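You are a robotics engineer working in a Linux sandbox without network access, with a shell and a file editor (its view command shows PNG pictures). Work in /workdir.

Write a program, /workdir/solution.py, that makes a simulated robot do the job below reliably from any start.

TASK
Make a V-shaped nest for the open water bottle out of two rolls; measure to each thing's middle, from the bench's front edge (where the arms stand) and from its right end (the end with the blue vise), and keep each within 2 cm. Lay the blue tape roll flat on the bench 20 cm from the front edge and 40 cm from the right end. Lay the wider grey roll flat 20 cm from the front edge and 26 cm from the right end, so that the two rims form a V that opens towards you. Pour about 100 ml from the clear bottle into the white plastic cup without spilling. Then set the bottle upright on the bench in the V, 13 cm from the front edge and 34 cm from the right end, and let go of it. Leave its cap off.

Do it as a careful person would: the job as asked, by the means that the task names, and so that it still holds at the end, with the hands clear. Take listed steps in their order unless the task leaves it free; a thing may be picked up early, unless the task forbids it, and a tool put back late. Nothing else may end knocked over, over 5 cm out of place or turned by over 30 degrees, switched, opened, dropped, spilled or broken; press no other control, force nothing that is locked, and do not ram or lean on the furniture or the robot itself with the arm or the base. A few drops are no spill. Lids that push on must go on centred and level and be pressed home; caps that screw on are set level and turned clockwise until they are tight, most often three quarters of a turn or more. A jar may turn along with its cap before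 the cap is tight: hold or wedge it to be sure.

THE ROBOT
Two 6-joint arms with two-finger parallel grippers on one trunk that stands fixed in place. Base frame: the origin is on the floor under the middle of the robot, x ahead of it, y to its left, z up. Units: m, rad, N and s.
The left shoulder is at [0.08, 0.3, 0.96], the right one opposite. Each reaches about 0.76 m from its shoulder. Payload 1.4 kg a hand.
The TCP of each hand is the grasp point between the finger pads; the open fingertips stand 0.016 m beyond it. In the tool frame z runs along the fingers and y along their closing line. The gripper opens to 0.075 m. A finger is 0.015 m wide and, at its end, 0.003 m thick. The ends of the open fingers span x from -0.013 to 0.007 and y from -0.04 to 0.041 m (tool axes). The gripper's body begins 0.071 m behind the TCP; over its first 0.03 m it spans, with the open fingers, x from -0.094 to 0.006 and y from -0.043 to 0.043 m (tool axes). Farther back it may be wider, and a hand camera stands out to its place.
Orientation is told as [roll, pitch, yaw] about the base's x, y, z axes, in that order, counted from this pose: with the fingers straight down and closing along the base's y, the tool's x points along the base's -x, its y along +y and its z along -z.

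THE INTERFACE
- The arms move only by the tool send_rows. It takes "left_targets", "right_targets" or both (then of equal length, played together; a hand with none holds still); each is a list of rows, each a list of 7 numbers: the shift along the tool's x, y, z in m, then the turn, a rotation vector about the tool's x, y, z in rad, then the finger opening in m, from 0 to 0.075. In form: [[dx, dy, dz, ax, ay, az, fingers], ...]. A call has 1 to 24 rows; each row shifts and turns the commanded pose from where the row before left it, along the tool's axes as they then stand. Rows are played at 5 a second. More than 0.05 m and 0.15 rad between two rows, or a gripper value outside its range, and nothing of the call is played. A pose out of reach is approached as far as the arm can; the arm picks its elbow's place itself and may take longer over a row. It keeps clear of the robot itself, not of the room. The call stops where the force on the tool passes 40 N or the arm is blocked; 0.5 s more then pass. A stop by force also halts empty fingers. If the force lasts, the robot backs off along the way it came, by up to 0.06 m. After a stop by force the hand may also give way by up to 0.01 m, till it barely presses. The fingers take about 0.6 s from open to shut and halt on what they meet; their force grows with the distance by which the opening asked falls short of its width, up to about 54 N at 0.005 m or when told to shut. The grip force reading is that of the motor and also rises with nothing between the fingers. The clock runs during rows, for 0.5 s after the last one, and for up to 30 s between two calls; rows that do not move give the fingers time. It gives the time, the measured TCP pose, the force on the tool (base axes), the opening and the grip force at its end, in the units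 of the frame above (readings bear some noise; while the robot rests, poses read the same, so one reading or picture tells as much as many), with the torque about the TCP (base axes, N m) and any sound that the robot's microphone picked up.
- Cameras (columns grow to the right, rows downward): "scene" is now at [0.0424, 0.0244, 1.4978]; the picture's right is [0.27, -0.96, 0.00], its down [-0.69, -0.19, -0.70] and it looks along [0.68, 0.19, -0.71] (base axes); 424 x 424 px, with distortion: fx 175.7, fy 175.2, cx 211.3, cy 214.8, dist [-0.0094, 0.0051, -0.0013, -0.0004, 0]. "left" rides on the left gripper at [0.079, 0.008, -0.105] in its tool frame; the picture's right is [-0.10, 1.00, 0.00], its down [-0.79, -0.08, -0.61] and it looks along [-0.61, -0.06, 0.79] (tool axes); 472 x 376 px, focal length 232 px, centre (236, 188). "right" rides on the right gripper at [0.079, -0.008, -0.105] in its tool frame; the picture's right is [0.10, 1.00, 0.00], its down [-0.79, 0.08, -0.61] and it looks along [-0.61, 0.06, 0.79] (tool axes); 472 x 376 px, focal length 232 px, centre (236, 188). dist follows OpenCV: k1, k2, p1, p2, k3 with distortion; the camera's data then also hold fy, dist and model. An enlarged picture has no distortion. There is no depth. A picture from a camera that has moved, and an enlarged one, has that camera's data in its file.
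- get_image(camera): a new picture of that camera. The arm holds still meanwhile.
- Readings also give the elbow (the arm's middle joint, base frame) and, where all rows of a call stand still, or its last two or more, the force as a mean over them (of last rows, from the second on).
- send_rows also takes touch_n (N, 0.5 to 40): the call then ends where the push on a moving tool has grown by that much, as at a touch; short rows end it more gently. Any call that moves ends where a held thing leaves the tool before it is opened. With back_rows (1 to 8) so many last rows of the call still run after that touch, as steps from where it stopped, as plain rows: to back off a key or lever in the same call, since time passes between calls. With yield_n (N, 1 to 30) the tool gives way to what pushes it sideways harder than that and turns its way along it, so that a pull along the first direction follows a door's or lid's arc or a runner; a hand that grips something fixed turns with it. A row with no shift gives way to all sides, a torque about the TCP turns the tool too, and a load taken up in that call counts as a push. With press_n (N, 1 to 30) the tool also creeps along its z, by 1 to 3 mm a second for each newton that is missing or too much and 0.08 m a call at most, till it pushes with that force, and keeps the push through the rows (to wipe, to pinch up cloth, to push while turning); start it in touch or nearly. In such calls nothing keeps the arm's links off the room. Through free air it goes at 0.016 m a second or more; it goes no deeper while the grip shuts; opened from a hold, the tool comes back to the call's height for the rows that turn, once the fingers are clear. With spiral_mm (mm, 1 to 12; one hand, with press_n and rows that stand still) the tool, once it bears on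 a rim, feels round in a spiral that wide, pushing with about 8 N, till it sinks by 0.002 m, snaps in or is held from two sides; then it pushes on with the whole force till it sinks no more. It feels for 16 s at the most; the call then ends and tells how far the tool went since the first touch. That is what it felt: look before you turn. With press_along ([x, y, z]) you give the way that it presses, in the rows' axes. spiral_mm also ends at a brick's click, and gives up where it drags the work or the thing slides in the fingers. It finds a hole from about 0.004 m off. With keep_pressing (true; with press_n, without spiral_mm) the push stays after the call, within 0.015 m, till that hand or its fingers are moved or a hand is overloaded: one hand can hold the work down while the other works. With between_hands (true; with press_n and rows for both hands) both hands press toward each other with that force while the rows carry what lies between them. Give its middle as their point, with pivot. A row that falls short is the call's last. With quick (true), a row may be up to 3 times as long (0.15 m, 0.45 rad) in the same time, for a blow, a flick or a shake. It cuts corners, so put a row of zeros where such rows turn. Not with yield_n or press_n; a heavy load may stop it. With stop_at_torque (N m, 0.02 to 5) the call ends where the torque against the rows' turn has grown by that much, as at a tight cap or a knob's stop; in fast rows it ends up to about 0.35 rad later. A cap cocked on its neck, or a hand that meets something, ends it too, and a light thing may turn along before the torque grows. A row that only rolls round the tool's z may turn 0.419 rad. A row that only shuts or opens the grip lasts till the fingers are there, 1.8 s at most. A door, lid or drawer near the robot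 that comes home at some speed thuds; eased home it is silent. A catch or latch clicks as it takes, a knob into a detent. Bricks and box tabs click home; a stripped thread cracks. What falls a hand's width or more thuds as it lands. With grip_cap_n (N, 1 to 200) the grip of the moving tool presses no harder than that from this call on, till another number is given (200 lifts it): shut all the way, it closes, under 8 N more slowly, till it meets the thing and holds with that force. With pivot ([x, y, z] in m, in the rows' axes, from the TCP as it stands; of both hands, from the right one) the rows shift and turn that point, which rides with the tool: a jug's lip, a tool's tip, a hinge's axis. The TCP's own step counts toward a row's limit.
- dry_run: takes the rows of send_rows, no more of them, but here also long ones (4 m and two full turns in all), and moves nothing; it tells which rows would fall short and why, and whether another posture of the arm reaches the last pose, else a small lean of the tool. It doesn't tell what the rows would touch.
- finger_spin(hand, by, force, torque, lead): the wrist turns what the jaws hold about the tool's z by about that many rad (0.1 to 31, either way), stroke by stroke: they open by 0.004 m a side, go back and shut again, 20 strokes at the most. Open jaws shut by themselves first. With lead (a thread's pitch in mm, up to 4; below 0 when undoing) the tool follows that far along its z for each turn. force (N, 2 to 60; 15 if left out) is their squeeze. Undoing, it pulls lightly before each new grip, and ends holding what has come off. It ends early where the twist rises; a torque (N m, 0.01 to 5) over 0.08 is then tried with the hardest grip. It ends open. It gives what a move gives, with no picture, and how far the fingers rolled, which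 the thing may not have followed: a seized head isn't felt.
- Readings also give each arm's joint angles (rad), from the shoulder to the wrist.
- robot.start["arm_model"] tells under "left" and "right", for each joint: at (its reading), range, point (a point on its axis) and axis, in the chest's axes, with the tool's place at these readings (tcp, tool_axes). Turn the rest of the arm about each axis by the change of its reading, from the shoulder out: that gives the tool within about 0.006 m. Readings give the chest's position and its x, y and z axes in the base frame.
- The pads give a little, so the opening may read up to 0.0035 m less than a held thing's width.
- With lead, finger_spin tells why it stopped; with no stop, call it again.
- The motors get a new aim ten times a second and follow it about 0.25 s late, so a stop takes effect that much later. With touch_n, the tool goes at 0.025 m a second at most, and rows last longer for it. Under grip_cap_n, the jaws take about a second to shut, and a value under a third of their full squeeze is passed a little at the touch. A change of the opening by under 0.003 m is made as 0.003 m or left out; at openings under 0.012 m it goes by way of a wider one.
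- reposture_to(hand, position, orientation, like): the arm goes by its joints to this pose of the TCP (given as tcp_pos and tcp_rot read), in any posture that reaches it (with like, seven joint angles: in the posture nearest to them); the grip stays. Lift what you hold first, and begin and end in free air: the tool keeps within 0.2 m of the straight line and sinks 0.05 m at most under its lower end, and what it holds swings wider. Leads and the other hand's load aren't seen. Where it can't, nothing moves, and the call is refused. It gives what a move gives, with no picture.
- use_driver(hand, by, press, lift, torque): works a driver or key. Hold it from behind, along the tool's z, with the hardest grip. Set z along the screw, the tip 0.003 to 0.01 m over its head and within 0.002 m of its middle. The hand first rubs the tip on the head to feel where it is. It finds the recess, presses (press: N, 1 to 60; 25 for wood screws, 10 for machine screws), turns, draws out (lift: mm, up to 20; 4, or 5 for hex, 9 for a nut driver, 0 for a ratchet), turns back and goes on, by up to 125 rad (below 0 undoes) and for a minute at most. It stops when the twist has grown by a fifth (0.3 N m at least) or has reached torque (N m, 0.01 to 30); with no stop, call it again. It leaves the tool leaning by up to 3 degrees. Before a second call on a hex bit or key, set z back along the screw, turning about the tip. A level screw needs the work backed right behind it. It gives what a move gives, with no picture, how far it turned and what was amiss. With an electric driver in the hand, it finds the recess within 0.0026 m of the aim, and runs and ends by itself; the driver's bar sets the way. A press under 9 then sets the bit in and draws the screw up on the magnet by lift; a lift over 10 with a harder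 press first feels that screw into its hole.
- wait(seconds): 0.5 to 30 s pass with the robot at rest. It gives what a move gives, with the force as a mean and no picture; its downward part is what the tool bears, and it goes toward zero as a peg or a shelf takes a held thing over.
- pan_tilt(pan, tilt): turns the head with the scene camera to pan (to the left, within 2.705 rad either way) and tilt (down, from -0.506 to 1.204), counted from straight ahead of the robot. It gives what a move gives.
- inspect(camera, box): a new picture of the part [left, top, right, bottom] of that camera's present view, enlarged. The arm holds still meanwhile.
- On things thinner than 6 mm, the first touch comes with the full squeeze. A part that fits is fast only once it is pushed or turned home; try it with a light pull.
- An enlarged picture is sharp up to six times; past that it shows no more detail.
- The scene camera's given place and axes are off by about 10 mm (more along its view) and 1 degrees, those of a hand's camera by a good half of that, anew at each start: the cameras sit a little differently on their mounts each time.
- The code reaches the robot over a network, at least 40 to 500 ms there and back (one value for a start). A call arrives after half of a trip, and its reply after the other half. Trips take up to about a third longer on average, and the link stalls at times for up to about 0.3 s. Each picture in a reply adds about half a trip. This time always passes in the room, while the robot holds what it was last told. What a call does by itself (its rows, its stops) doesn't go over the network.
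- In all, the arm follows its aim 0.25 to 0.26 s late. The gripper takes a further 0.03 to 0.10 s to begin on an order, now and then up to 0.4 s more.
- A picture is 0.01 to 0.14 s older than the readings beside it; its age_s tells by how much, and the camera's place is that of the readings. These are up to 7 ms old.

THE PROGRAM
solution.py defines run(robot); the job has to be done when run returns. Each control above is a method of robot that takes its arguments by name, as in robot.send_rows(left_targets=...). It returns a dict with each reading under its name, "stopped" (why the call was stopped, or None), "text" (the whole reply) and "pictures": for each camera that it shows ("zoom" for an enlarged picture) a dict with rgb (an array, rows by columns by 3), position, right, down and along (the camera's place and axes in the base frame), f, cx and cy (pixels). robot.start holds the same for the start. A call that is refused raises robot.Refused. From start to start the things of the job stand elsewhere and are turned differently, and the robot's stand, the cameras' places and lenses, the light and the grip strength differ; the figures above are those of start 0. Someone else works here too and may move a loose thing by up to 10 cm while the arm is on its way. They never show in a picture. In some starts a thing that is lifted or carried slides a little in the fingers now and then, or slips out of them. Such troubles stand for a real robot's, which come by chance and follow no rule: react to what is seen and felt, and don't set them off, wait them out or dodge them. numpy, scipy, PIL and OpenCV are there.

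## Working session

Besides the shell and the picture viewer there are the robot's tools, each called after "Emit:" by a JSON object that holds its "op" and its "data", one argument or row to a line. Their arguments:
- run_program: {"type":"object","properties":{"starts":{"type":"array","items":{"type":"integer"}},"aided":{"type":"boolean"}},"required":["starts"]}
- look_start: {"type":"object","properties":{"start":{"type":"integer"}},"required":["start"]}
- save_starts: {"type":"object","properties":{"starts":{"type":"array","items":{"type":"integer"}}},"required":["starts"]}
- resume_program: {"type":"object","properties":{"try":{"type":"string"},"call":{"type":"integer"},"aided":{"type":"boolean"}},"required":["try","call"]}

Start 0 reads:
clock: 0.0
left_tcp_pos: [0.3979, 0.2976, 0.8865]
left_tcp_rot: [-0.007, -0.005, -0.01]
left_force: [0.1, -0.1, -0.5]
left_ft_torque: [0.01, 0.0, -0.04]
left_gripper_width: 0.075
left_finger_force: 0.1
left_joint angles: [0.005, 0.464, 0.0, 1.625, 1.047, 1.564, -0.005]
left_elbow: [0.1979, 0.2989, 1.196]
right_tcp_pos: [0.3978, -0.303, 0.8844]
right_tcp_rot: [-0.009, -0.004, 0.002]
right_force: [0.0, -0.3, 0.3]
right_ft_torque: [0.0, -0.03, 0.02]
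right_gripper_width: 0.075
right_finger_force: 0.0
right_joint angles: [-0.003, 0.468, 0.0, 1.628, 1.044, 1.58, -0.005]
right_elbow: [0.199, -0.3009, 1.1961]
chest position: [0.0001, 0.0, 0.96]
chest axes: [[1.0, 0.0, 0.0], [0.0, 1.0, 0.0], [0.0, 0.0, 1.0]]
head pan, tilt: [0.269, 0.791]
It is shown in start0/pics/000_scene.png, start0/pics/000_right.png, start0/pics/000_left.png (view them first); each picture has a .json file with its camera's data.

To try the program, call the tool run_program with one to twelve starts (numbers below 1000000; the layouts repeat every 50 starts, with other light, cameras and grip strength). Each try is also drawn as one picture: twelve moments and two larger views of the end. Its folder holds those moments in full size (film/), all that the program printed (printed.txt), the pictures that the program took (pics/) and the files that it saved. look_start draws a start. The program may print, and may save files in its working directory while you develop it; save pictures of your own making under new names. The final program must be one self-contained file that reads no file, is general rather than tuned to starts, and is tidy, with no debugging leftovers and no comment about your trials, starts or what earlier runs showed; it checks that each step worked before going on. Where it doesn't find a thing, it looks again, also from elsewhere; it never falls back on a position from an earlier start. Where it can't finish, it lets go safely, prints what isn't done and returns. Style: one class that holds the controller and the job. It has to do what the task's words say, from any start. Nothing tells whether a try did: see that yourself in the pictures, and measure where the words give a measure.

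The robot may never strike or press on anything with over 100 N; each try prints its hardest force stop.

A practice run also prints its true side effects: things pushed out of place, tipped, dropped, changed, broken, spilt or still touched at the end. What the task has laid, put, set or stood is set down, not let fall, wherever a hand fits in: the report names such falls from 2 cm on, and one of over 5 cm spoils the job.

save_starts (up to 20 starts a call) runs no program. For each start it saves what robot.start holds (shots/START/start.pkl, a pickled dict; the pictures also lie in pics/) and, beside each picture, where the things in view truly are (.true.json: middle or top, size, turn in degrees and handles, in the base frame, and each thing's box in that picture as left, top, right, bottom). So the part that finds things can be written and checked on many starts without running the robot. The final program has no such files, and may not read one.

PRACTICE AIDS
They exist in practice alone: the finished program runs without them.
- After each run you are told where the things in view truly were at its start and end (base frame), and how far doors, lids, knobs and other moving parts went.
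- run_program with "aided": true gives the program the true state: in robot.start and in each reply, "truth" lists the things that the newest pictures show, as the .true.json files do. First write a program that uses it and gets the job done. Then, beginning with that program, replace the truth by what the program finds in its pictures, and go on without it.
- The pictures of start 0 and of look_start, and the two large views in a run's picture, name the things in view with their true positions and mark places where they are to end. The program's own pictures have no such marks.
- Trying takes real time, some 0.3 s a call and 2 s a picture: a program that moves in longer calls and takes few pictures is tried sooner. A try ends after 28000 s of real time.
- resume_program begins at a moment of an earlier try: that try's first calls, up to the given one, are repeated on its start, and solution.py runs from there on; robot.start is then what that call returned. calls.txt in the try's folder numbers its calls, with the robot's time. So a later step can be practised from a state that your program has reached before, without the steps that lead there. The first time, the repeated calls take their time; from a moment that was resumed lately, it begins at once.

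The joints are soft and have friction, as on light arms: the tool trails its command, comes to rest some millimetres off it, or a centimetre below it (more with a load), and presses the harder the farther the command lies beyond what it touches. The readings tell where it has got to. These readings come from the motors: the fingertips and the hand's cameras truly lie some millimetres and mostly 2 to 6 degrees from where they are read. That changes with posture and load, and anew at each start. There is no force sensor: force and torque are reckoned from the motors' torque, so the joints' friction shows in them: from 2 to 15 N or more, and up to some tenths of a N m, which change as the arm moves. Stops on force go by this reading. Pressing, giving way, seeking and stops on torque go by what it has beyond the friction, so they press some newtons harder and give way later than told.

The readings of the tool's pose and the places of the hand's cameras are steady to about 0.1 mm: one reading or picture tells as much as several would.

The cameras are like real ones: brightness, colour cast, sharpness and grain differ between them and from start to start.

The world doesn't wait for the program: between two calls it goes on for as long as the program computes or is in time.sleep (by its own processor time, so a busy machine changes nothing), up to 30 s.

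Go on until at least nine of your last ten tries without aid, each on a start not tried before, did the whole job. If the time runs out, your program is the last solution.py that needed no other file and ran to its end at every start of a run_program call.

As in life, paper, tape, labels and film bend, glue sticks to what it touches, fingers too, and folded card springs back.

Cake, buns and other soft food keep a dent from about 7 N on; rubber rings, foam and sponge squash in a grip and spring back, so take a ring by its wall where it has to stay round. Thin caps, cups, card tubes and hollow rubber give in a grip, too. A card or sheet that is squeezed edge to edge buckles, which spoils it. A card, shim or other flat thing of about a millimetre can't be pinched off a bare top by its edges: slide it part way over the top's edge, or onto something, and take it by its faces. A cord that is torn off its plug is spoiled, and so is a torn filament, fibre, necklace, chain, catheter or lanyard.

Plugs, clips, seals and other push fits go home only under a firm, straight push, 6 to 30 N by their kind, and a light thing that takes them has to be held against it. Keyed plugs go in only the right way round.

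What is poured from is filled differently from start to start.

```bash
cd /workdir; ls -laR . | head -60; cat start0/pics/*.json; nproc; free -g; python3 -c "import numpy, scipy, cv2, PIL, sys; print(sys.version, numpy.__version__, scipy.__version__, cv2.__version__)"
```

```text
.:
total 16
drwxr-xr-x  4 agent agent 4096 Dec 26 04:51 .
drwxr-xr-x 22 root  root  4096 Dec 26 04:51 ..
drwxr-xr-x  2 agent agent 4096 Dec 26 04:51 pics
drwxr-xr-x  3 agent agent 4096 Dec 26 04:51 start0

./pics:
total 8
drwxr-xr-x 2 agent agent 4096 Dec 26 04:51 .
drwxr-xr-x 4 agent agent 4096 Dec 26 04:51 ..

./start0:
total 12
drwxr-xr-x 3 agent agent 4096 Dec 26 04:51 .
drwxr-xr-x 4 agent agent 4096 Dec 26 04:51 ..
drwxr-xr-x 2 agent agent 4096 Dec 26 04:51 pics

./start0/pics:
total 748
drwxr-xr-x 2 agent agent   4096 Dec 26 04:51 .
drwxr-xr-x 3 agent agent   4096 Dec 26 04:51 ..
-rw-r--r-- 1 agent agent    200 Jan  1  1970 000_left.json
-rw-r--r-- 1 agent agent 222675 Jan  1  1970 000_left.png
-rw-r--r-- 1 agent agent    199 Jan  1  1970 000_right.json
-rw-r--r-- 1 agent agent 212687 Jan  1  1970 000_right.png
-rw-r--r-- 1 agent agent    278 Jan  1  1970 000_scene.json
-rw-r--r-- 1 agent agent 306910 Jan  1  1970 000_scene.png
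{"position": [0.3185, 0.3064, 0.9897], "right": [0.1057, 0.9944, -0.0065], "down": [0.7832, -0.0792, 0.6166], "along": [0.6126, -0.0703, -0.7872], "f": 232.0, "cx": 236.0, "cy": 188.0, "age_s": 0.036}{"position": [0.3183, -0.3105, 0.9899], "right": [-0.0999, 0.9949, -0.0093], "down": [0.7852, 0.0846, 0.6134], "along": [0.6111, 0.054, -0.7898], "f": 232.0, "cx": 236.0, "cy": 188.0, "age_s": 0.023}{"position": [0.0424, 0.0244, 1.4978], "right": [0.2656, -0.9641, 0.0], "down": [-0.6852, -0.1888, -0.7034], "along": [0.6782, 0.1868, -0.7108], "f": 175.7, "cx": 211.3, "cy": 214.8, "fy": 175.2, "dist": [-0.0094, 0.0051, -0.0013, -0.0004, 0], "model": "radial", "age_s": 0.041}2
               total        used        free      shared  buff/cache   available
Mem:               3           0           3           0           0           3
Swap:              0           0           0
3.13.15 (main, Aug  5 2026, 12:25:43) [GCC 15.3.0] 2.3.5 1.16.1 4.12.0
```

View /workdir/start0/pics/000_scene.png

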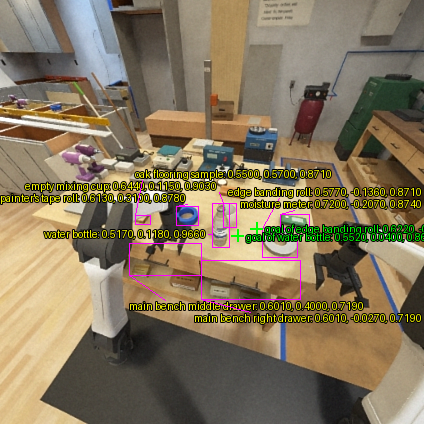

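View /workdir/start0/pics/000_right.png

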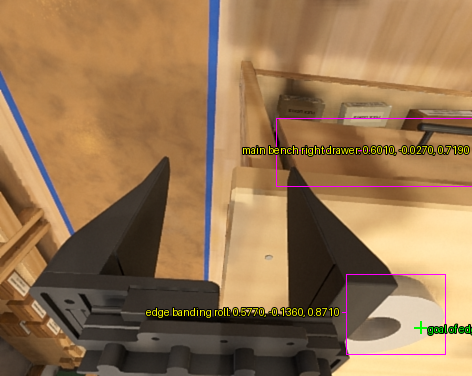

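View /workdir/start0/pics/000_left.png

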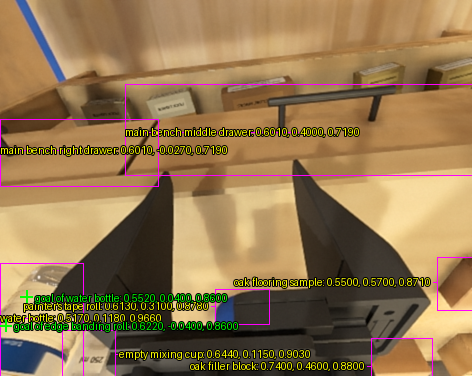

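Emit:
{"op": "save_starts", "data": {
  "starts": [0,1,2,3,4,5,6,7,8,9,10,11,12,13,14,15,16,17,18,19]
}}

```text
shots/0: start.pkl, pics/000_scene.true.json, pics/000_right.true.json, pics/000_left.true.json
shots/1: start.pkl, pics/000_scene.true.json, pics/000_right.true.json, pics/000_left.true.json
shots/2: start.pkl, pics/000_scene.true.json, pics/000_right.true.json, pics/000_left.true.json
shots/3: start.pkl, pics/000_scene.true.json, pics/000_right.true.json, pics/000_left.true.json
shots/4: start.pkl, pics/000_scene.true.json, pics/000_right.true.json, pics/000_left.true.json
shots/5: start.pkl, pics/000_scene.true.json, pics/000_right.true.json, pics/000_left.true.json
shots/6: start.pkl, pics/000_scene.true.json, pics/000_right.true.json, pics/000_left.true.json
shots/7: start.pkl, pics/000_scene.true.json, pics/000_right.true.json, pics/000_left.true.json
shots/8: start.pkl, pics/000_scene.true.json, pics/000_right.true.json, pics/000_left.true.json
shots/9: start.pkl, pics/000_scene.true.json, pics/000_right.true.json, pics/000_left.true.json
shots/10: start.pkl, pics/000_scene.true.json, pics/000_right.true.json, pics/000_left.true.json
shots/11: start.pkl, pics/000_scene.true.json, pics/000_right.true.json, pics/000_left.true.json
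shots/12: start.pkl, pics/000_scene.true.json, pics/000_right.true.json, pics/000_left.true.json
shots/13: start.pkl, pics/000_scene.true.json, pics/000_right.true.json, pics/000_left.true.json
shots/14: start.pkl, pics/000_scene.true.json, pics/000_right.true.json, pics/000_left.true.json
shots/15: start.pkl, pics/000_scene.true.json, pics/000_right.true.json, pics/000_left.true.json
shots/16: start.pkl, pics/000_scene.true.json, pics/000_right.true.json, pics/000_left.true.json
shots/17: start.pkl, pics/000_scene.true.json, pics/000_right.true.json, pics/000_left.true.json
shots/18: start.pkl, pics/000_scene.true.json, pics/000_right.true.json, pics/000_left.true.json
shots/19: start.pkl, pics/000_scene.true.json, pics/000_right.true.json, pics/000_left.true.json
```

Emit:
{"op": "look_start", "data": {
  "start": 1
}}

```text
clock: 0.0
left_tcp_pos: [0.3061, 0.2976, 0.8848]
left_tcp_rot: [-0.005, -0.002, 0.002]
left_force: [0.2, -0.2, -0.2]
left_ft_torque: [-0.01, 0.0, -0.04]
left_gripper_width: 0.0749
left_finger_force: 0.1
left_joint angles: [0.005, 0.14, 0.0, 2.063, 0.937, 1.566, 0.007]
left_elbow: [0.1168, 0.3, 1.2212]
right_tcp_pos: [0.3975, -0.3034, 0.8845]
right_tcp_rot: [-0.005, -0.002, 0.0]
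right_force: [-0.1, -0.7, -0.1]
right_ft_torque: [0.0, 0.0, 0.03]
right_gripper_width: 0.0749
right_finger_force: 0.1
right_joint angles: [-0.005, 0.468, 0.0, 1.628, 1.044, 1.576, -0.005]
right_elbow: [0.1991, -0.3009, 1.196]
chest position: [0.0002, 0.0002, 0.9599]
chest axes: [[1.0, 0.0, 0.0], [0.0, 1.0, 0.0], [0.0, 0.0, 1.0]]
pictures: runs/002_start1/pics/000_scene.png, runs/002_start1/pics/000_right.png, runs/002_start1/pics/000_left.png
```

Emit:
{"op": "save_starts", "data": {
  "starts": [20,21,22,23,24,25,26,27,28,29,30,31,32,33,34,35,36,37,38,39]
}}

```text
shots/20: start.pkl, pics/000_scene.true.json, pics/000_right.true.json, pics/000_left.true.json
shots/21: start.pkl, pics/000_scene.true.json, pics/000_right.true.json, pics/000_left.true.json
shots/22: start.pkl, pics/000_scene.true.json, pics/000_right.true.json, pics/000_left.true.json
shots/23: start.pkl, pics/000_scene.true.json, pics/000_right.true.json, pics/000_left.true.json
shots/24: start.pkl, pics/000_scene.true.json, pics/000_right.true.json, pics/000_left.true.json
shots/25: start.pkl, pics/000_scene.true.json, pics/000_right.true.json, pics/000_left.true.json
shots/26: start.pkl, pics/000_scene.true.json, pics/000_right.true.json, pics/000_left.true.json
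shots/27: start.pkl, pics/000_scene.true.json, pics/000_right.true.json, pics/000_left.true.json
shots/28: start.pkl, pics/000_scene.true.json, pics/000_right.true.json, pics/000_left.true.json
shots/29: start.pkl, pics/000_scene.true.json, pics/000_right.true.json, pics/000_left.true.json
shots/30: start.pkl, pics/000_scene.true.json, pics/000_right.true.json, pics/000_left.true.json
shots/31: start.pkl, pics/000_scene.true.json, pics/000_right.true.json, pics/000_left.true.json
shots/32: start.pkl, pics/000_scene.true.json, pics/000_right.true.json, pics/000_left.true.json
shots/33: start.pkl, pics/000_scene.true.json, pics/000_right.true.json, pics/000_left.true.json
shots/34: start.pkl, pics/000_scene.true.json, pics/000_right.true.json, pics/000_left.true.json
shots/35: start.pkl, pics/000_scene.true.json, pics/000_right.true.json, pics/000_left.true.json
shots/36: start.pkl, pics/000_scene.true.json, pics/000_right.true.json, pics/000_left.true.json
shots/37: start.pkl, pics/000_scene.true.json, pics/000_right.true.json, pics/000_left.true.json
shots/38: start.pkl, pics/000_scene.true.json, pics/000_right.true.json, pics/000_left.true.json
shots/39: start.pkl, pics/000_scene.true.json, pics/000_right.true.json, pics/000_left.true.json
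```

```bash
cd /workdir; ls shots/0 shots/0/pics; cat shots/0/pics/000_scene.true.json; echo; python3 -c "
import pickle, numpy as np
d=pickle.load(open('shots/0/start.pkl','rb'))
for k,v in d.items():
    if k=='pictures':
        for c,p in v.items():
            print(c,{a:(b.shape if a=='rgb' else b) for a,b in p.items()})
    else: print(k,repr(v))
"
```

```text
shots/0:
pics
start.pkl

shots/0/pics:
000_left.json
000_left.png
000_left.true.json
000_right.json
000_right.png
000_right.true.json
000_scene.json
000_scene.png
000_scene.true.json
{"time_s": 0.0, "things": [{"name": "painter's tape roll", "centre": [0.613, 0.31, 0.878], "size": [0.112, 0.112, 0.036], "yaw": 90.0, "tilt": 0, "foot_top_z": [0.86, 0.896], "box": [176, 206, 198, 225]}, {"name": "edge banding roll", "centre": [0.577, -0.136, 0.871], "size": [0.14, 0.14, 0.022], "yaw": -5.0, "tilt": 0, "foot_top_z": [0.86, 0.882], "box": [262, 228, 297, 257]}, {"name": "water bottle", "centre": [0.517, 0.118, 0.966], "size": [0.064, 0.064, 0.213], "yaw": -87.0, "tilt": 0, "foot_top_z": [0.86, 1.073], "box": [212, 203, 229, 247]}, {"name": "empty mixing cup", "centre": [0.644, 0.115, 0.903], "size": [0.084, 0.082, 0.085], "yaw": -98.0, "tilt": 0, "foot_top_z": [0.86, 0.945], "box": [223, 203, 236, 227]}, {"name": "main bench middle drawer", "centre": [0.601, 0.4, 0.719], "handles": [[0.4, 0.4, 0.74]], "moves": "slides", "axis": [-1.0, 0.0, 0.0], "now": 0.0, "shut_open": [0.0, 0.36], "box": [129, 243, 201, 275]}, {"name": "oak flooring sample", "centre": [0.55, 0.57, 0.871], "size": [0.14, 0.057, 0.022], "yaw": -90.0, "tilt": 0, "foot_top_z": [0.86, 0.882], "box": [135, 215, 150, 224]}, {"name": "moisture meter", "centre": [0.72, -0.207, 0.874], "size": [0.133, 0.055, 0.028], "yaw": -90.0, "tilt": 0, "foot_top_z":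 [0.86, 0.888], "box": [280, 214, 309, 229]}, {"name": "oak filler block", "centre": [0.74, 0.46, 0.88], "size": [0.13, 0.05, 0.04], "yaw": -90.0, "tilt": 0, "foot_top_z": [0.86, 0.9]}, {"name": "main bench right drawer", "centre": [0.601, -0.027, 0.719], "handles": [[0.4, -0.027, 0.74]], "moves": "slides", "axis": [-1.0, 0.0, 0.0], "now": 0.0, "shut_open": [0.0, 0.36], "box": [201, 260, 300, 299]}]}
stopped None
text 'clock: 0.0\nleft_tcp_pos: [0.3979, 0.2976, 0.8865]\nleft_tcp_rot: [-0.007, -0.005, -0.01]\nleft_force: [0.1, -0.1, -0.5]\nleft_ft_torque: [0.01, 0.0, -0.04]\nleft_gripper_width: 0.075\nleft_finger_force: 0.1\nleft_joint angles: [0.005, 0.464, 0.0, 1.625, 1.047, 1.564, -0.005]\nleft_elbow: [0.1979, 0.2989, 1.196]\nright_tcp_pos: [0.3978, -0.303, 0.8844]\nright_tcp_rot: [-0.009, -0.004, 0.002]\nright_force: [0.0, -0.3, 0.3]\nright_ft_torque: [0.0, -0.03, 0.02]\nright_gripper_width: 0.075\nright_finger_force: 0.0\nright_joint angles: [-0.003, 0.468, 0.0, 1.628, 1.044, 1.58, -0.005]\nright_elbow: [0.199, -0.3009, 1.1961]\nchest position: [0.0001, 0.0, 0.96]\nchest axes: [[1.0, 0.0, 0.0], [0.0, 1.0, 0.0], [0.0, 0.0, 1.0]]\nhead pan, tilt: [0.269, 0.791]'
clock 0.0
left_tcp_pos [0.3979, 0.2976, 0.8865]
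left_tcp_rot [-0.007, -0.005, -0.01]
left_force [0.1, -0.1, -0.5]
left_ft_torque [0.01, 0.0, -0.04]
left_gripper_width 0.075
left_finger_force 0.1
left_joint angles [0.005, 0.464, 0.0, 1.625, 1.047, 1.564, -0.005]
left_elbow [0.1979, 0.2989, 1.196]
right_tcp_pos [0.3978, -0.303, 0.8844]
right_tcp_rot [-0.009, -0.004, 0.002]
right_force [0.0, -0.3, 0.3]
right_ft_torque [0.0, -0.03, 0.02]
right_gripper_width 0.075
right_finger_force 0.0
right_joint angles [-0.003, 0.468, 0.0, 1.628, 1.044, 1.58, -0.005]
right_elbow [0.199, -0.3009, 1.1961]
chest position [0.0001, 0.0, 0.96]
chest axes [[1.0, 0.0, 0.0], [0.0, 1.0, 0.0], [0.0, 0.0, 1.0]]
head pan, tilt [0.269, 0.791]
scene {'position': array([0.0424, 0.0244, 1.4978]), 'right': array([ 0.2656, -0.9641,  0.    ]), 'down': array([-0.6852, -0.1888, -0.7034]), 'along': array([ 0.6782,  0.1868, -0.7108]), 'f': 175.7, 'cx': 211.3, 'cy': 214.8, 'fy': 175.2, 'dist': array([-0.0094,  0.0051, -0.0013, -0.0004,  0.    ]), 'model': 'radial', 'age_s': 0.041, 'rgb': (424, 424, 3)}
right {'position': array([ 0.3183, -0.3105,  0.9899]), 'right': array([-0.0999,  0.9949, -0.0093]), 'down': array([0.7852, 0.0846, 0.6134]), 'along': array([ 0.6111,  0.054 , -0.7898]), 'f': 232.0, 'cx': 236.0, 'cy': 188.0, 'age_s': 0.023, 'rgb': (376, 472, 3)}
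left {'position': array([0.3185, 0.3064, 0.9897]), 'right': array([ 0.1057,  0.9944, -0.0065]), 'down': array([ 0.7832, -0.0792,  0.6166]), 'along': array([ 0.6126, -0.0703, -0.7872]), 'f': 232.0, 'cx': 236.0, 'cy': 188.0, 'age_s': 0.036, 'rgb': (376, 472, 3)}
arm_model {'left': {'at': [0.00524, 0.46373, 0.0, 1.62525, 1.04737, 1.56434, -0.00471], 'range': [[-2.58309, 3.01942], [-1.53589, 2.05949], [0.0, 0.0], [0.03491, 3.05433], [-1.53589, 1.53589], [0.03491, 3.10669], [-2.05949, 2.05949]], 'point': [[0.06, 0.3, -0.0409], [0.08, 0.2999, 0.0], [0.08, 0.2999, 0.0], [0.1981, 0.2993, 0.2361], [0.4406, 0.298, 0.1669], [0.4805, 0.2978, 0.0931], [0.4412, 0.2978, 0.0576]], 'axis': [[0.0, 0.0, -1.0], [0.0052, 1.0, 0.0], [0.0, 0.0, 0.0], [0.0052, 1.0, 0.0], [0.0052, 1.0, 0.0], [1.0, -0.0052, 0.0052], [-0.0052, 0.0066, 1.0]], 'slides': [False, False, False, False, False, False, False], 'tcp': [0.3979, 0.2974, -0.0736], 'tool_axes': [[-0.9999, 0.0099, -0.0052], [0.0099, 0.9999, -0.0065], [0.0052, -0.0066, -1.0]]}, 'right': {'at': [-0.00436, 0.46722, 0.0, 1.62839, 1.04318, 1.57935, -0.00524], 'range': [[-2.58309, 3.01942], [-1.53589, 2.05949], [0.0, 0.0], [0.03491, 3.05433], [-1.53589, 1.53589], [0.03491, 3.10669], [-2.05949, 2.05949]], 'point': [[0.06, -0.3, -0.0409], [0.08, -0.3001, 0.0], [0.08, -0.3001, 0.0], [0.1989, -0.3006, 0.2357], [0.441, -0.3016, 0.1649], [0.4807, -0.3018, 0.091], [0.4413, -0.3019, 0.0556]], 'axis': [[0.0, 0.0, 1.0], [0.0043, 1.0, 0.0], [0.0, 0.0, 0.0], [0.0043, 1.0, 0.0], [0.0043, 1.0, 0.0], [-1.0, 0.0043, -0.0028], [0.0028, -0.0086, -1.0]], 'slides': [False, False, False, False, False, False, False], 'tcp': [0.3977, -0.3031, -0.0755], 'tool_axes': [[-1.0, -0.0009, -0.0028], [-0.0009, 1.0, -0.0086], [0.0028, -0.0086, -1.0]]}}
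```

Emit:
{"op": "save_starts", "data": {
  "starts": [40,41,42,43,44,45,46,47,48,49]
}}

```text
shots/40: start.pkl, pics/000_scene.true.json, pics/000_right.true.json, pics/000_left.true.json
shots/41: start.pkl, pics/000_scene.true.json, pics/000_right.true.json, pics/000_left.true.json
shots/42: start.pkl, pics/000_scene.true.json, pics/000_right.true.json, pics/000_left.true.json
shots/43: start.pkl, pics/000_scene.true.json, pics/000_right.true.json, pics/000_left.true.json
shots/44: start.pkl, pics/000_scene.true.json, pics/000_right.true.json, pics/000_left.true.json
shots/45: start.pkl, pics/000_scene.true.json, pics/000_right.true.json, pics/000_left.true.json
shots/46: start.pkl, pics/000_scene.true.json, pics/000_right.true.json, pics/000_left.true.json
shots/47: start.pkl, pics/000_scene.true.json, pics/000_right.true.json, pics/000_left.true.json
shots/48: start.pkl, pics/000_scene.true.json, pics/000_right.true.json, pics/000_left.true.json
shots/49: start.pkl, pics/000_scene.true.json, pics/000_right.true.json, pics/000_left.true.json
```

```bash
cd /workdir; cat > tab.py <<'E'
import json,pickle,glob,numpy as np
names=set()
for s in range(40):
    T={}
    for c in ['scene','left','right']:
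        for t in json.load(open(f'shots/{s}/pics/000_{c}.true.json'))['things']:
            T[t['name']]=t
    d=pickle.load(open(f'shots/{s}/start.pkl','rb'))
    names|=set(T)
    def f(n):
        if n not in T: return '   -   '
        t=T[n]; return '%.3f %6.3f %4.0f'%(t['centre'][0],t['centre'][1],t.get('yaw',0))
    print(s,'| tape',f("painter's tape roll"),'| grey',f('edge banding roll'),'| bot',f('water bottle'),'| cup',f('empty mixing cup'),'| met',f('moisture meter'),'| dr',f('main bench right drawer'), T.get('main bench right drawer',{}).get('axis'), d['head pan, tilt'], T['water bottle']['foot_top_z'])
print(names)
E
python3 tab.py
```

```text
0 | tape 0.613  0.310   90 | grey 0.577 -0.136   -5 | bot 0.517  0.118  -87 | cup 0.644  0.115  -98 | met 0.720 -0.207  -90 | dr 0.601 -0.027    0 [-1.0, 0.0, 0.0] [0.269, 0.791] [0.86, 1.073]Traceback (most recent call last):
  File "/workdir/tab.py", line 13, in <module>
    print(s,'| tape',f("painter's tape roll"),'| grey',f('edge banding roll'),'| bot',f('water bottle'),'| cup',f('empty mixing cup'),'| met',f('moisture meter'),'| dr',f('main bench right drawer'), T.get('main bench right drawer',{}).get('axis'), d['head pan, tilt'], T['water bottle']['foot_top_z'])
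                                                                                                                                                                                                                                                        ~^^^^^^^^^^^^^^^^^^
KeyError: 'head pan, tilt'
```

```bash
cd /workdir; sed -i "s/d\['head pan, tilt'\]/d.get('head pan, tilt'), np.round(d['pictures']['scene']['position'],3), np.round(d['left_tcp_pos'],2), np.round(d['right_tcp_pos'],2)/; s/range(40)/range(50)/" tab.py; python3 tab.py
```

```text
0 | tape 0.613  0.310   90 | grey 0.577 -0.136   -5 | bot 0.517  0.118  -87 | cup 0.644  0.115  -98 | met 0.720 -0.207  -90 | dr 0.601 -0.027    0 [-1.0, 0.0, 0.0] [0.269, 0.791] [0.042 0.024 1.498] [0.4  0.3  0.89] [ 0.4  -0.3   0.88] [0.86, 1.073]
1 | tape 0.612  0.301  -86 | grey 0.573 -0.222  -88 | bot 0.483  0.231   22 | cup 0.635  0.147  -10 | met 0.720 -0.257  -90 | dr 0.601 -0.077    0 [-1.0, 0.0, 0.0] None [0.934 1.017 2.218] [0.31 0.3  0.88] [ 0.4  -0.3   0.88] [0.86, 1.073]
2 | tape 0.570  0.220  -90 | grey 0.548 -0.279  -84 | bot 0.431  0.206 -113 | cup 0.564  0.093   16 | met 0.670 -0.307  -90 | dr 0.551 -0.127    0 [-1.0, 0.0, 0.0] [-0.058, 0.798] [ 0.045 -0.005  1.497] [0.31 0.3  0.89] [ 0.4  -0.3   0.89] [0.86, 1.073]
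3 | tape 0.570  0.270  -90 | grey 0.539 -0.219   84 | bot 0.430  0.045  -94 | cup 0.591  0.050   90 | met 0.670 -0.257  -90 | dr 0.551 -0.077    0 [-1.0, 0.0, 0.0] None [-0.068 -0.346  1.799] [0.4  0.3  0.89] [ 0.4  -0.3   0.88] [0.86, 1.073]
4 | tape 0.670  0.270  -90 | grey 0.621 -0.253  170 | bot 0.528  0.235 -170 | cup 0.687  0.089  100 | met 0.770 -0.257  -90 | dr 0.651 -0.077    0 [-1.0, 0.0, 0.0] None [ 0.335 -0.46   1.857] [0.39 0.3  0.89] [ 0.4  -0.3   0.88] [0.86, 1.073]
5 | tape 0.570  0.270  -90 | grey 0.548 -0.249    1 | bot 0.461  0.111 -176 | cup 0.599  0.111  -99 | met 0.670 -0.257  -90 | dr 0.551 -0.077    0 [-1.0, 0.0, 0.0] None [ 0.614 -0.558  1.71 ] [0.4  0.3  0.89] [ 0.4  -0.3   0.88] [0.86, 1.073]
6 | tape 0.620  0.220  -90 | grey 0.584 -0.191   92 | bot 0.509  0.167   88 | cup 0.624  0.049   53 | met 0.720 -0.307  -90 | dr 0.601 -0.127    0 [-1.0, 0.0, 0.0] None [ 1.141 -0.262  1.705] [0.4  0.3  0.89] [ 0.4  -0.3   0.88] [0.86, 1.073]
7 | tape 0.620  0.220  -90 | grey 0.600 -0.260    4 | bot 0.520  0.100  -90 | cup 0.649  0.025 -112 | met 0.720 -0.307  -90 | dr 0.601 -0.127    0 [-1.0, 0.0, 0.0] None [-0.07  -0.446  1.662] [0.4  0.3  0.89] [ 0.4  -0.3   0.88] [0.86, 1.073]
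8 | tape 0.614  0.228   91 | grey 0.585 -0.226   80 | bot 0.473  0.046  158 | cup 0.662  0.102  -63 | met 0.720 -0.307  -90 | dr 0.601 -0.127    0 [-1.0, 0.0, 0.0] None [ 0.902 -0.287  1.85 ] [0.39 0.3  0.89] [ 0.4  -0.3   0.88] [0.86, 1.073]
9 | tape 0.670  0.270  -90 | grey 0.622 -0.211 -100 | bot 0.534  0.234   92 | cup 0.575  0.110  -82 | met 0.770 -0.257  -90 | dr 0.651 -0.077    0 [-1.0, 0.0, 0.0] None [1.332 0.535 1.737] [0.4  0.3  0.88] [ 0.4  -0.3   0.88] [0.86, 1.073]
10 | tape 0.576  0.304  164 | grey 0.530 -0.250  -90 | bot 0.429  0.123  166 | cup 0.530  0.158   79 | met 0.670 -0.257  -90 | dr 0.551 -0.077    0 [-1.0, 0.0, 0.0] None [ 1.007 -0.092  1.891] [0.4  0.3  0.89] [ 0.39 -0.3   0.88] [0.86, 1.073]
11 | tape 0.608  0.165   96 | grey 0.580 -0.300  -90 | bot 0.458  0.018  -88 | cup 0.621  0.034  173 | met 0.720 -0.307  -90 | dr 0.601 -0.127    0 [-1.0, 0.0, 0.0] [-0.122, 0.869] [ 0.04  -0.011  1.491] [0.4  0.3  0.88] [ 0.4  -0.3   0.88] [0.86, 1.073]
12 | tape 0.670  0.270  -90 | grey 0.630 -0.206  -80 | bot 0.542  0.042  -94 | cup 0.719  0.123   32 | met 0.770 -0.257  -90 | dr 0.651 -0.077    0 [-1.0, 0.0, 0.0] [-0.04, 0.873] [ 0.041 -0.004  1.491] [0.4  0.3  0.89] [ 0.4  -0.3   0.89] [0.86, 1.073]
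13 | tape 0.565  0.294   -1 | grey 0.549 -0.207  -91 | bot 0.499  0.170 -170 | cup 0.600  0.083    5 | met 0.670 -0.257  -90 | dr 0.551 -0.077    0 [-1.0, 0.0, 0.0] None [ 0.624 -0.312  1.921] [0.4  0.3  0.89] [ 0.4  -0.3   0.88] [0.86, 1.073]
14 | tape 0.620  0.220  -90 | grey 0.597 -0.254 -100 | bot 0.484  0.145  -72 | cup 0.668  0.059 -159 | met 0.720 -0.307  -90 | dr 0.601 -0.127    0 [-1.0, 0.0, 0.0] None [ 0.1   -0.399  1.819] [0.4  0.3  0.89] [ 0.4  -0.3   0.88] [0.86, 1.073]
15 | tape 0.570  0.320  -90 | grey 0.532 -0.111   78 | bot 0.429  0.109   73 | cup 0.603  0.153  137 | met 0.670 -0.207  -90 | dr 0.551 -0.027    0 [-1.0, 0.0, 0.0] None [ 0.704 -0.232  1.957] [0.3  0.57 0.89] [ 0.4  -0.3   0.89] [0.86, 1.073]
16 | tape 0.570  0.320  -90 | grey 0.543 -0.146   94 | bot 0.414  0.232   24 | cup 0.575  0.181  -15 | met 0.670 -0.207  -90 | dr 0.551 -0.027    0 [-1.0, 0.0, 0.0] None [ 0.394 -0.39   1.867] [0.38 0.41 0.89] [ 0.4  -0.3   0.89] [0.86, 1.073]
17 | tape 0.661  0.265   -2 | grey 0.628 -0.207  -84 | bot 0.514  0.248  -26 | cup 0.682  0.120   34 | met 0.770 -0.257  -90 | dr 0.651 -0.077    0 [-1.0, 0.0, 0.0] None [ 1.078 -0.735  1.834] [0.31 0.3  0.88] [ 0.4  -0.3   0.88] [0.86, 1.073]
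18 | tape 0.583  0.232  -87 | grey 0.544 -0.201 -172 | bot 0.405  0.030  -28 | cup 0.619  0.099  114 | met 0.670 -0.307  -90 | dr 0.551 -0.127    0 [-1.0, 0.0, 0.0] None [ 0.152 -0.545  2.175] [0.4  0.3  0.89] [ 0.4  -0.3   0.88] [0.86, 1.073]
19 | tape 0.570  0.270  -90 | grey 0.513 -0.231  -97 | bot 0.453  0.141 -137 | cup 0.605  0.089    5 | met 0.670 -0.257  -90 | dr 0.551 -0.077    0 [-1.0, 0.0, 0.0] None [0.078 0.549 2.075] [0.4  0.3  0.89] [ 0.4  -0.3   0.88] [0.86, 1.073]
20 | tape 0.620  0.220  -90 | grey 0.584 -0.266   87 | bot 0.464  0.097  152 | cup 0.631  0.050  -98 | met 0.720 -0.307  -90 | dr 0.601 -0.127    0 [-1.0, 0.0, 0.0] None [ 0.888 -0.578  1.585] [0.4  0.3  0.89] [ 0.4  -0.3   0.88] [0.86, 1.073]
21 | tape 0.638  0.368   90 | grey 0.598 -0.168   10 | bot 0.542  0.229   22 | cup 0.646  0.169 -177 | met 0.720 -0.207  -90 | dr 0.601 -0.027    0 [-1.0, 0.0, 0.0] None [ 1.158 -0.359  1.588] [0.29 0.57 0.89] [ 0.4  -0.3   0.89] [0.86, 1.073]
22 | tape 0.632  0.328  -86 | grey 0.583 -0.108    6 | bot 0.456  0.197  102 | cup 0.626  0.171  106 | met 0.720 -0.207  -90 | dr 0.601 -0.027    0 [-1.0, 0.0, 0.0] None [ 0.56  -0.301  1.933] [0.4  0.3  0.89] [ 0.39 -0.3   0.88] [0.86, 1.073]
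23 | tape 0.553  0.303  -86 | grey 0.531 -0.191  171 | bot 0.448  0.053  -59 | cup 0.617  0.080   81 | met 0.670 -0.257  -90 | dr 0.551 -0.077    0 [-1.0, 0.0, 0.0] None [ 0.216 -0.636  2.104] [0.32 0.55 0.89] [ 0.4  -0.3   0.88] [0.86, 1.073]
24 | tape 0.670  0.270  -90 | grey 0.629 -0.183 -103 | bot 0.545  0.057 -169 | cup 0.660  0.126  137 | met 0.770 -0.257  -90 | dr 0.651 -0.077    0 [-1.0, 0.0, 0.0] None [1.14  1.005 1.612] [0.4  0.3  0.89] [ 0.4  -0.3   0.88] [0.86, 1.073]
25 | tape 0.637  0.310    1 | grey 0.599 -0.206  171 | bot 0.476  0.047  -21 | cup 0.659  0.083   24 | met 0.720 -0.257  -90 | dr 0.601 -0.077    0 [-1.0, 0.0, 0.0] None [ 0.884 -0.533  1.607] [0.4  0.3  0.89] [ 0.39 -0.3   0.88] [0.86, 1.073]
26 | tape 0.603  0.260   84 | grey 0.573 -0.303 -179 | bot 0.461  0.212   76 | cup 0.588  0.073  156 | met 0.720 -0.307  -90 | dr 0.601 -0.127    0 [-1.0, 0.0, 0.0] None [0.801 0.993 1.811] [0.31 0.3  0.89] [ 0.4  -0.3   0.89] [0.86, 1.073]
27 | tape 0.570  0.270  -90 | grey 0.527 -0.167   86 | bot 0.448  0.248  100 | cup 0.592  0.126  -43 | met 0.670 -0.257  -90 | dr 0.551 -0.077    0 [-1.0, 0.0, 0.0] None [ 0.897 -0.187  1.876] [0.31 0.3  0.88] [ 0.4  -0.3   0.89] [0.86, 1.073]
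28 | tape 0.569  0.295  -93 | grey 0.527 -0.227  171 | bot 0.449  0.148   -9 | cup 0.576  0.124 -177 | met 0.670 -0.257  -90 | dr 0.551 -0.077    0 [-1.0, 0.0, 0.0] None [ 0.992 -0.385  1.673] [0.4  0.3  0.89] [ 0.4  -0.3   0.89] [0.86, 1.073]
29 | tape 0.670  0.270  -90 | grey 0.613 -0.220  174 | bot 0.541  0.178  118 | cup 0.644  0.113 -174 | met 0.770 -0.257  -90 | dr 0.651 -0.077    0 [-1.0, 0.0, 0.0] None [1.271 1.1   2.004] [0.4  0.3  0.88] [ 0.39 -0.3   0.88] [0.86, 1.073]
30 | tape 0.687  0.189  -79 | grey 0.640 -0.228    0 | bot 0.542  0.173  166 | cup 0.711  0.041  -99 | met 0.770 -0.257  -90 | dr 0.651 -0.077    0 [-1.0, 0.0, 0.0] None [1.146 0.824 1.816] [0.4  0.3  0.89] [ 0.4  -0.3   0.88] [0.86, 1.073]
31 | tape 0.606  0.283  -93 | grey 0.561 -0.248  -85 | bot 0.464  0.182  -89 | cup 0.667  0.090 -108 | met 0.720 -0.257  -90 | dr 0.601 -0.077    0 [-1.0, 0.0, 0.0] None [-1.335  2.603  1.601] [0.4  0.3  0.89] [ 0.4  -0.3   0.88] [0.86, 1.073]
32 | tape 0.584  0.280   -2 | grey 0.551 -0.243  -87 | bot 0.448  0.286   16 | cup 0.560  0.100  -59 | met 0.670 -0.257  -90 | dr 0.551 -0.077    0 [-1.0, 0.0, 0.0] None [0.589 1.134 1.799] [0.3  0.25 0.89] [ 0.4  -0.3   0.89] [0.86, 1.073]
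33 | tape 0.598  0.218  -84 | grey 0.580 -0.300  -90 | bot 0.489  0.082 -132 | cup 0.655  0.062 -139 | met 0.720 -0.307  -90 | dr 0.601 -0.127    0 [-1.0, 0.0, 0.0] [-0.031, 0.78] [ 0.046 -0.003  1.499] [0.4  0.3  0.89] [ 0.4  -0.3   0.88] [0.86, 1.073]
34 | tape 0.576  0.239  175 | grey 0.534 -0.260  -91 | bot 0.451  0.180  -30 | cup 0.470  0.044 -165 | met 0.670 -0.307  -90 | dr 0.551 -0.127    0 [-1.0, 0.0, 0.0] None [ 0.343 -1.252  2.06 ] [0.4  0.3  0.89] [ 0.4  -0.3   0.89] [0.86, 1.073]
35 | tape 0.570  0.220  -90 | grey 0.530 -0.300  -90 | bot 0.411  0.026   47 | cup 0.583  0.090   50 | met 0.670 -0.307  -90 | dr 0.551 -0.127    0 [-1.0, 0.0, 0.0] None [0.872 0.849 1.869] [0.39 0.3  0.89] [ 0.4  -0.3   0.88] [0.86, 1.073]
36 | tape 0.681  0.270    0 | grey 0.649 -0.172    0 | bot 0.542  0.267  -59 | cup 0.713  0.140  107 | met 0.770 -0.257  -90 | dr 0.651 -0.077    0 [-1.0, 0.0, 0.0] None [ 0.529 -0.638  1.553] [0.31 0.3  0.88] [ 0.4  -0.3   0.88] [0.86, 1.073]
37 | tape 0.620  0.220  -90 | grey 0.586 -0.197   93 | bot 0.471  0.027  148 | cup 0.634  0.092  175 | met 0.720 -0.307  -90 | dr 0.601 -0.127    0 [-1.0, 0.0, 0.0] None [1.073 0.832 1.762] [0.4  0.3  0.88] [ 0.4  -0.3   0.88] [0.86, 1.073]
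38 | tape 0.570  0.270  -90 | grey 0.530 -0.250  -90 | bot 0.413  0.094  -22 | cup 0.616  0.070   63 | met 0.670 -0.257  -90 | dr 0.551 -0.077    0 [-1.0, 0.0, 0.0] None [ 0.739 -0.516  1.724] [0.4  0.3  0.89] [ 0.4  -0.3   0.89] [0.86, 1.073]
39 | tape 0.570  0.270  -90 | grey 0.521 -0.158    7 | bot 0.445  0.170 -115 | cup 0.620  0.059 -169 | met 0.670 -0.257  -90 | dr 0.551 -0.077    0 [-1.0, 0.0, 0.0] [0.108, 0.955] [0.035 0.009 1.484] [0.4  0.3  0.89] [ 0.4  -0.3   0.88] [0.86, 1.073]
40 | tape 0.670  0.220  -90 | grey 0.629 -0.273    7 | bot 0.538  0.181   -6 | cup 0.665  0.085 -104 | met 0.770 -0.307  -90 | dr 0.651 -0.127    0 [-1.0, 0.0, 0.0] None [1.377 0.655 1.614] [0.4  0.3  0.89] [ 0.4  -0.3   0.89] [0.86, 1.073]
41 | tape 0.617  0.256 -179 | grey 0.593 -0.242   -1 | bot 0.512  0.056  -19 | cup 0.615  0.088  -12 | met 0.720 -0.307  -90 | dr 0.601 -0.127    0 [-1.0, 0.0, 0.0] None [ 0.681 -0.529  1.725] [0.39 0.3  0.89] [ 0.4  -0.3   0.89] [0.86, 1.073]
42 | tape 0.620  0.220  -90 | grey 0.598 -0.263  -88 | bot 0.450  0.096  114 | cup 0.665  0.064   29 | met 0.720 -0.307  -90 | dr 0.601 -0.127    0 [-1.0, 0.0, 0.0] None [1.02  0.911 1.757] [0.4  0.3  0.89] [ 0.39 -0.3   0.88] [0.86, 1.073]
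43 | tape 0.620  0.270  -90 | grey 0.573 -0.224  101 | bot 0.484  0.120  -35 | cup 0.662  0.108  125 | met 0.720 -0.257  -90 | dr 0.601 -0.077    0 [-1.0, 0.0, 0.0] None [ 0.339 -0.478  1.791] [0.4  0.3  0.89] [ 0.4  -0.3   0.88] [0.86, 1.073]
44 | tape 0.577  0.299  170 | grey 0.543 -0.253 -177 | bot 0.433  0.203  -93 | cup 0.580  0.124  180 | met 0.670 -0.257  -90 | dr 0.551 -0.077    0 [-1.0, 0.0, 0.0] None [-0.828 -1.573  1.771] [0.4  0.3  0.89] [ 0.4  -0.3   0.88] [0.86, 1.073]
45 | tape 0.620  0.270  -90 | grey 0.562 -0.174 -169 | bot 0.476  0.117 -164 | cup 0.643  0.091 -164 | met 0.720 -0.257  -90 | dr 0.601 -0.077    0 [-1.0, 0.0, 0.0] None [1.082 0.778 1.821] [0.4  0.3  0.89] [ 0.4  -0.3   0.88] [0.86, 1.073]
46 | tape 0.620  0.270  -90 | grey 0.599 -0.239 -174 | bot 0.491  0.111   22 | cup 0.620  0.100  156 | met 0.720 -0.257  -90 | dr 0.601 -0.077    0 [-1.0, 0.0, 0.0] None [ 0.374 -0.597  1.702] [0.4  0.3  0.89] [ 0.4  -0.3   0.89] [0.86, 1.073]
47 | tape 0.587  0.279   88 | grey 0.547 -0.240   93 | bot 0.442  0.279   46 | cup 0.599  0.129  -70 | met 0.670 -0.257  -90 | dr 0.551 -0.077    0 [-1.0, 0.0, 0.0] None [0.382 1.302 1.561] [0.3  0.24 0.89] [ 0.39 -0.3   0.89] [0.86, 1.073]
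48 | tape 0.620  0.270  -90 | grey 0.571 -0.208   91 | bot 0.494  0.036  -63 | cup 0.650  0.120   23 | met 0.720 -0.257  -90 | dr 0.601 -0.077    0 [-1.0, 0.0, 0.0] None [ 0.062 -0.324  1.809] [0.4  0.3  0.88] [ 0.4  -0.3   0.88] [0.86, 1.073]
49 | tape 0.670  0.270  -90 | grey 0.647 -0.215   88 | bot 0.537  0.285   -5 | cup 0.611  0.105   22 | met 0.770 -0.257  -90 | dr 0.651 -0.077    0 [-1.0, 0.0, 0.0] None [ 0.648 -0.468  1.79 ] [0.31 0.3  0.89] [ 0.39 -0.3   0.89] [0.86, 1.073]
{'hanging cleat', 'moisture meter', 'sample drawer front', "painter's tape roll", 'edge banding roll', 'moisture meter button', 'main bench top', 'lid', 'main bench left drawer', 'main bench middle drawer', 'main bench right drawer', 'right cleat screw', 'water bottle', 'brass knob', 'oak flooring sample', 'empty mixing cup', 'oak filler block'}
```

```bash
cd /workdir; python3 -c "
from PIL import Image
ims=[Image.open(f'shots/{s}/pics/000_scene.png') for s in range(12)]
W=Image.new('RGB',(424*4,424*3))
for i,m in enumerate(ims): W.paste(m,((i%4)*424,(i//4)*424))
W.save('pics/m1.png')
im=Image.open('shots/0/pics/000_scene.png').crop((100,130,340,330)).resize((1440,1200),Image.BICUBIC); im.save('pics/z0.png')
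"
```

```text
(no output)
```

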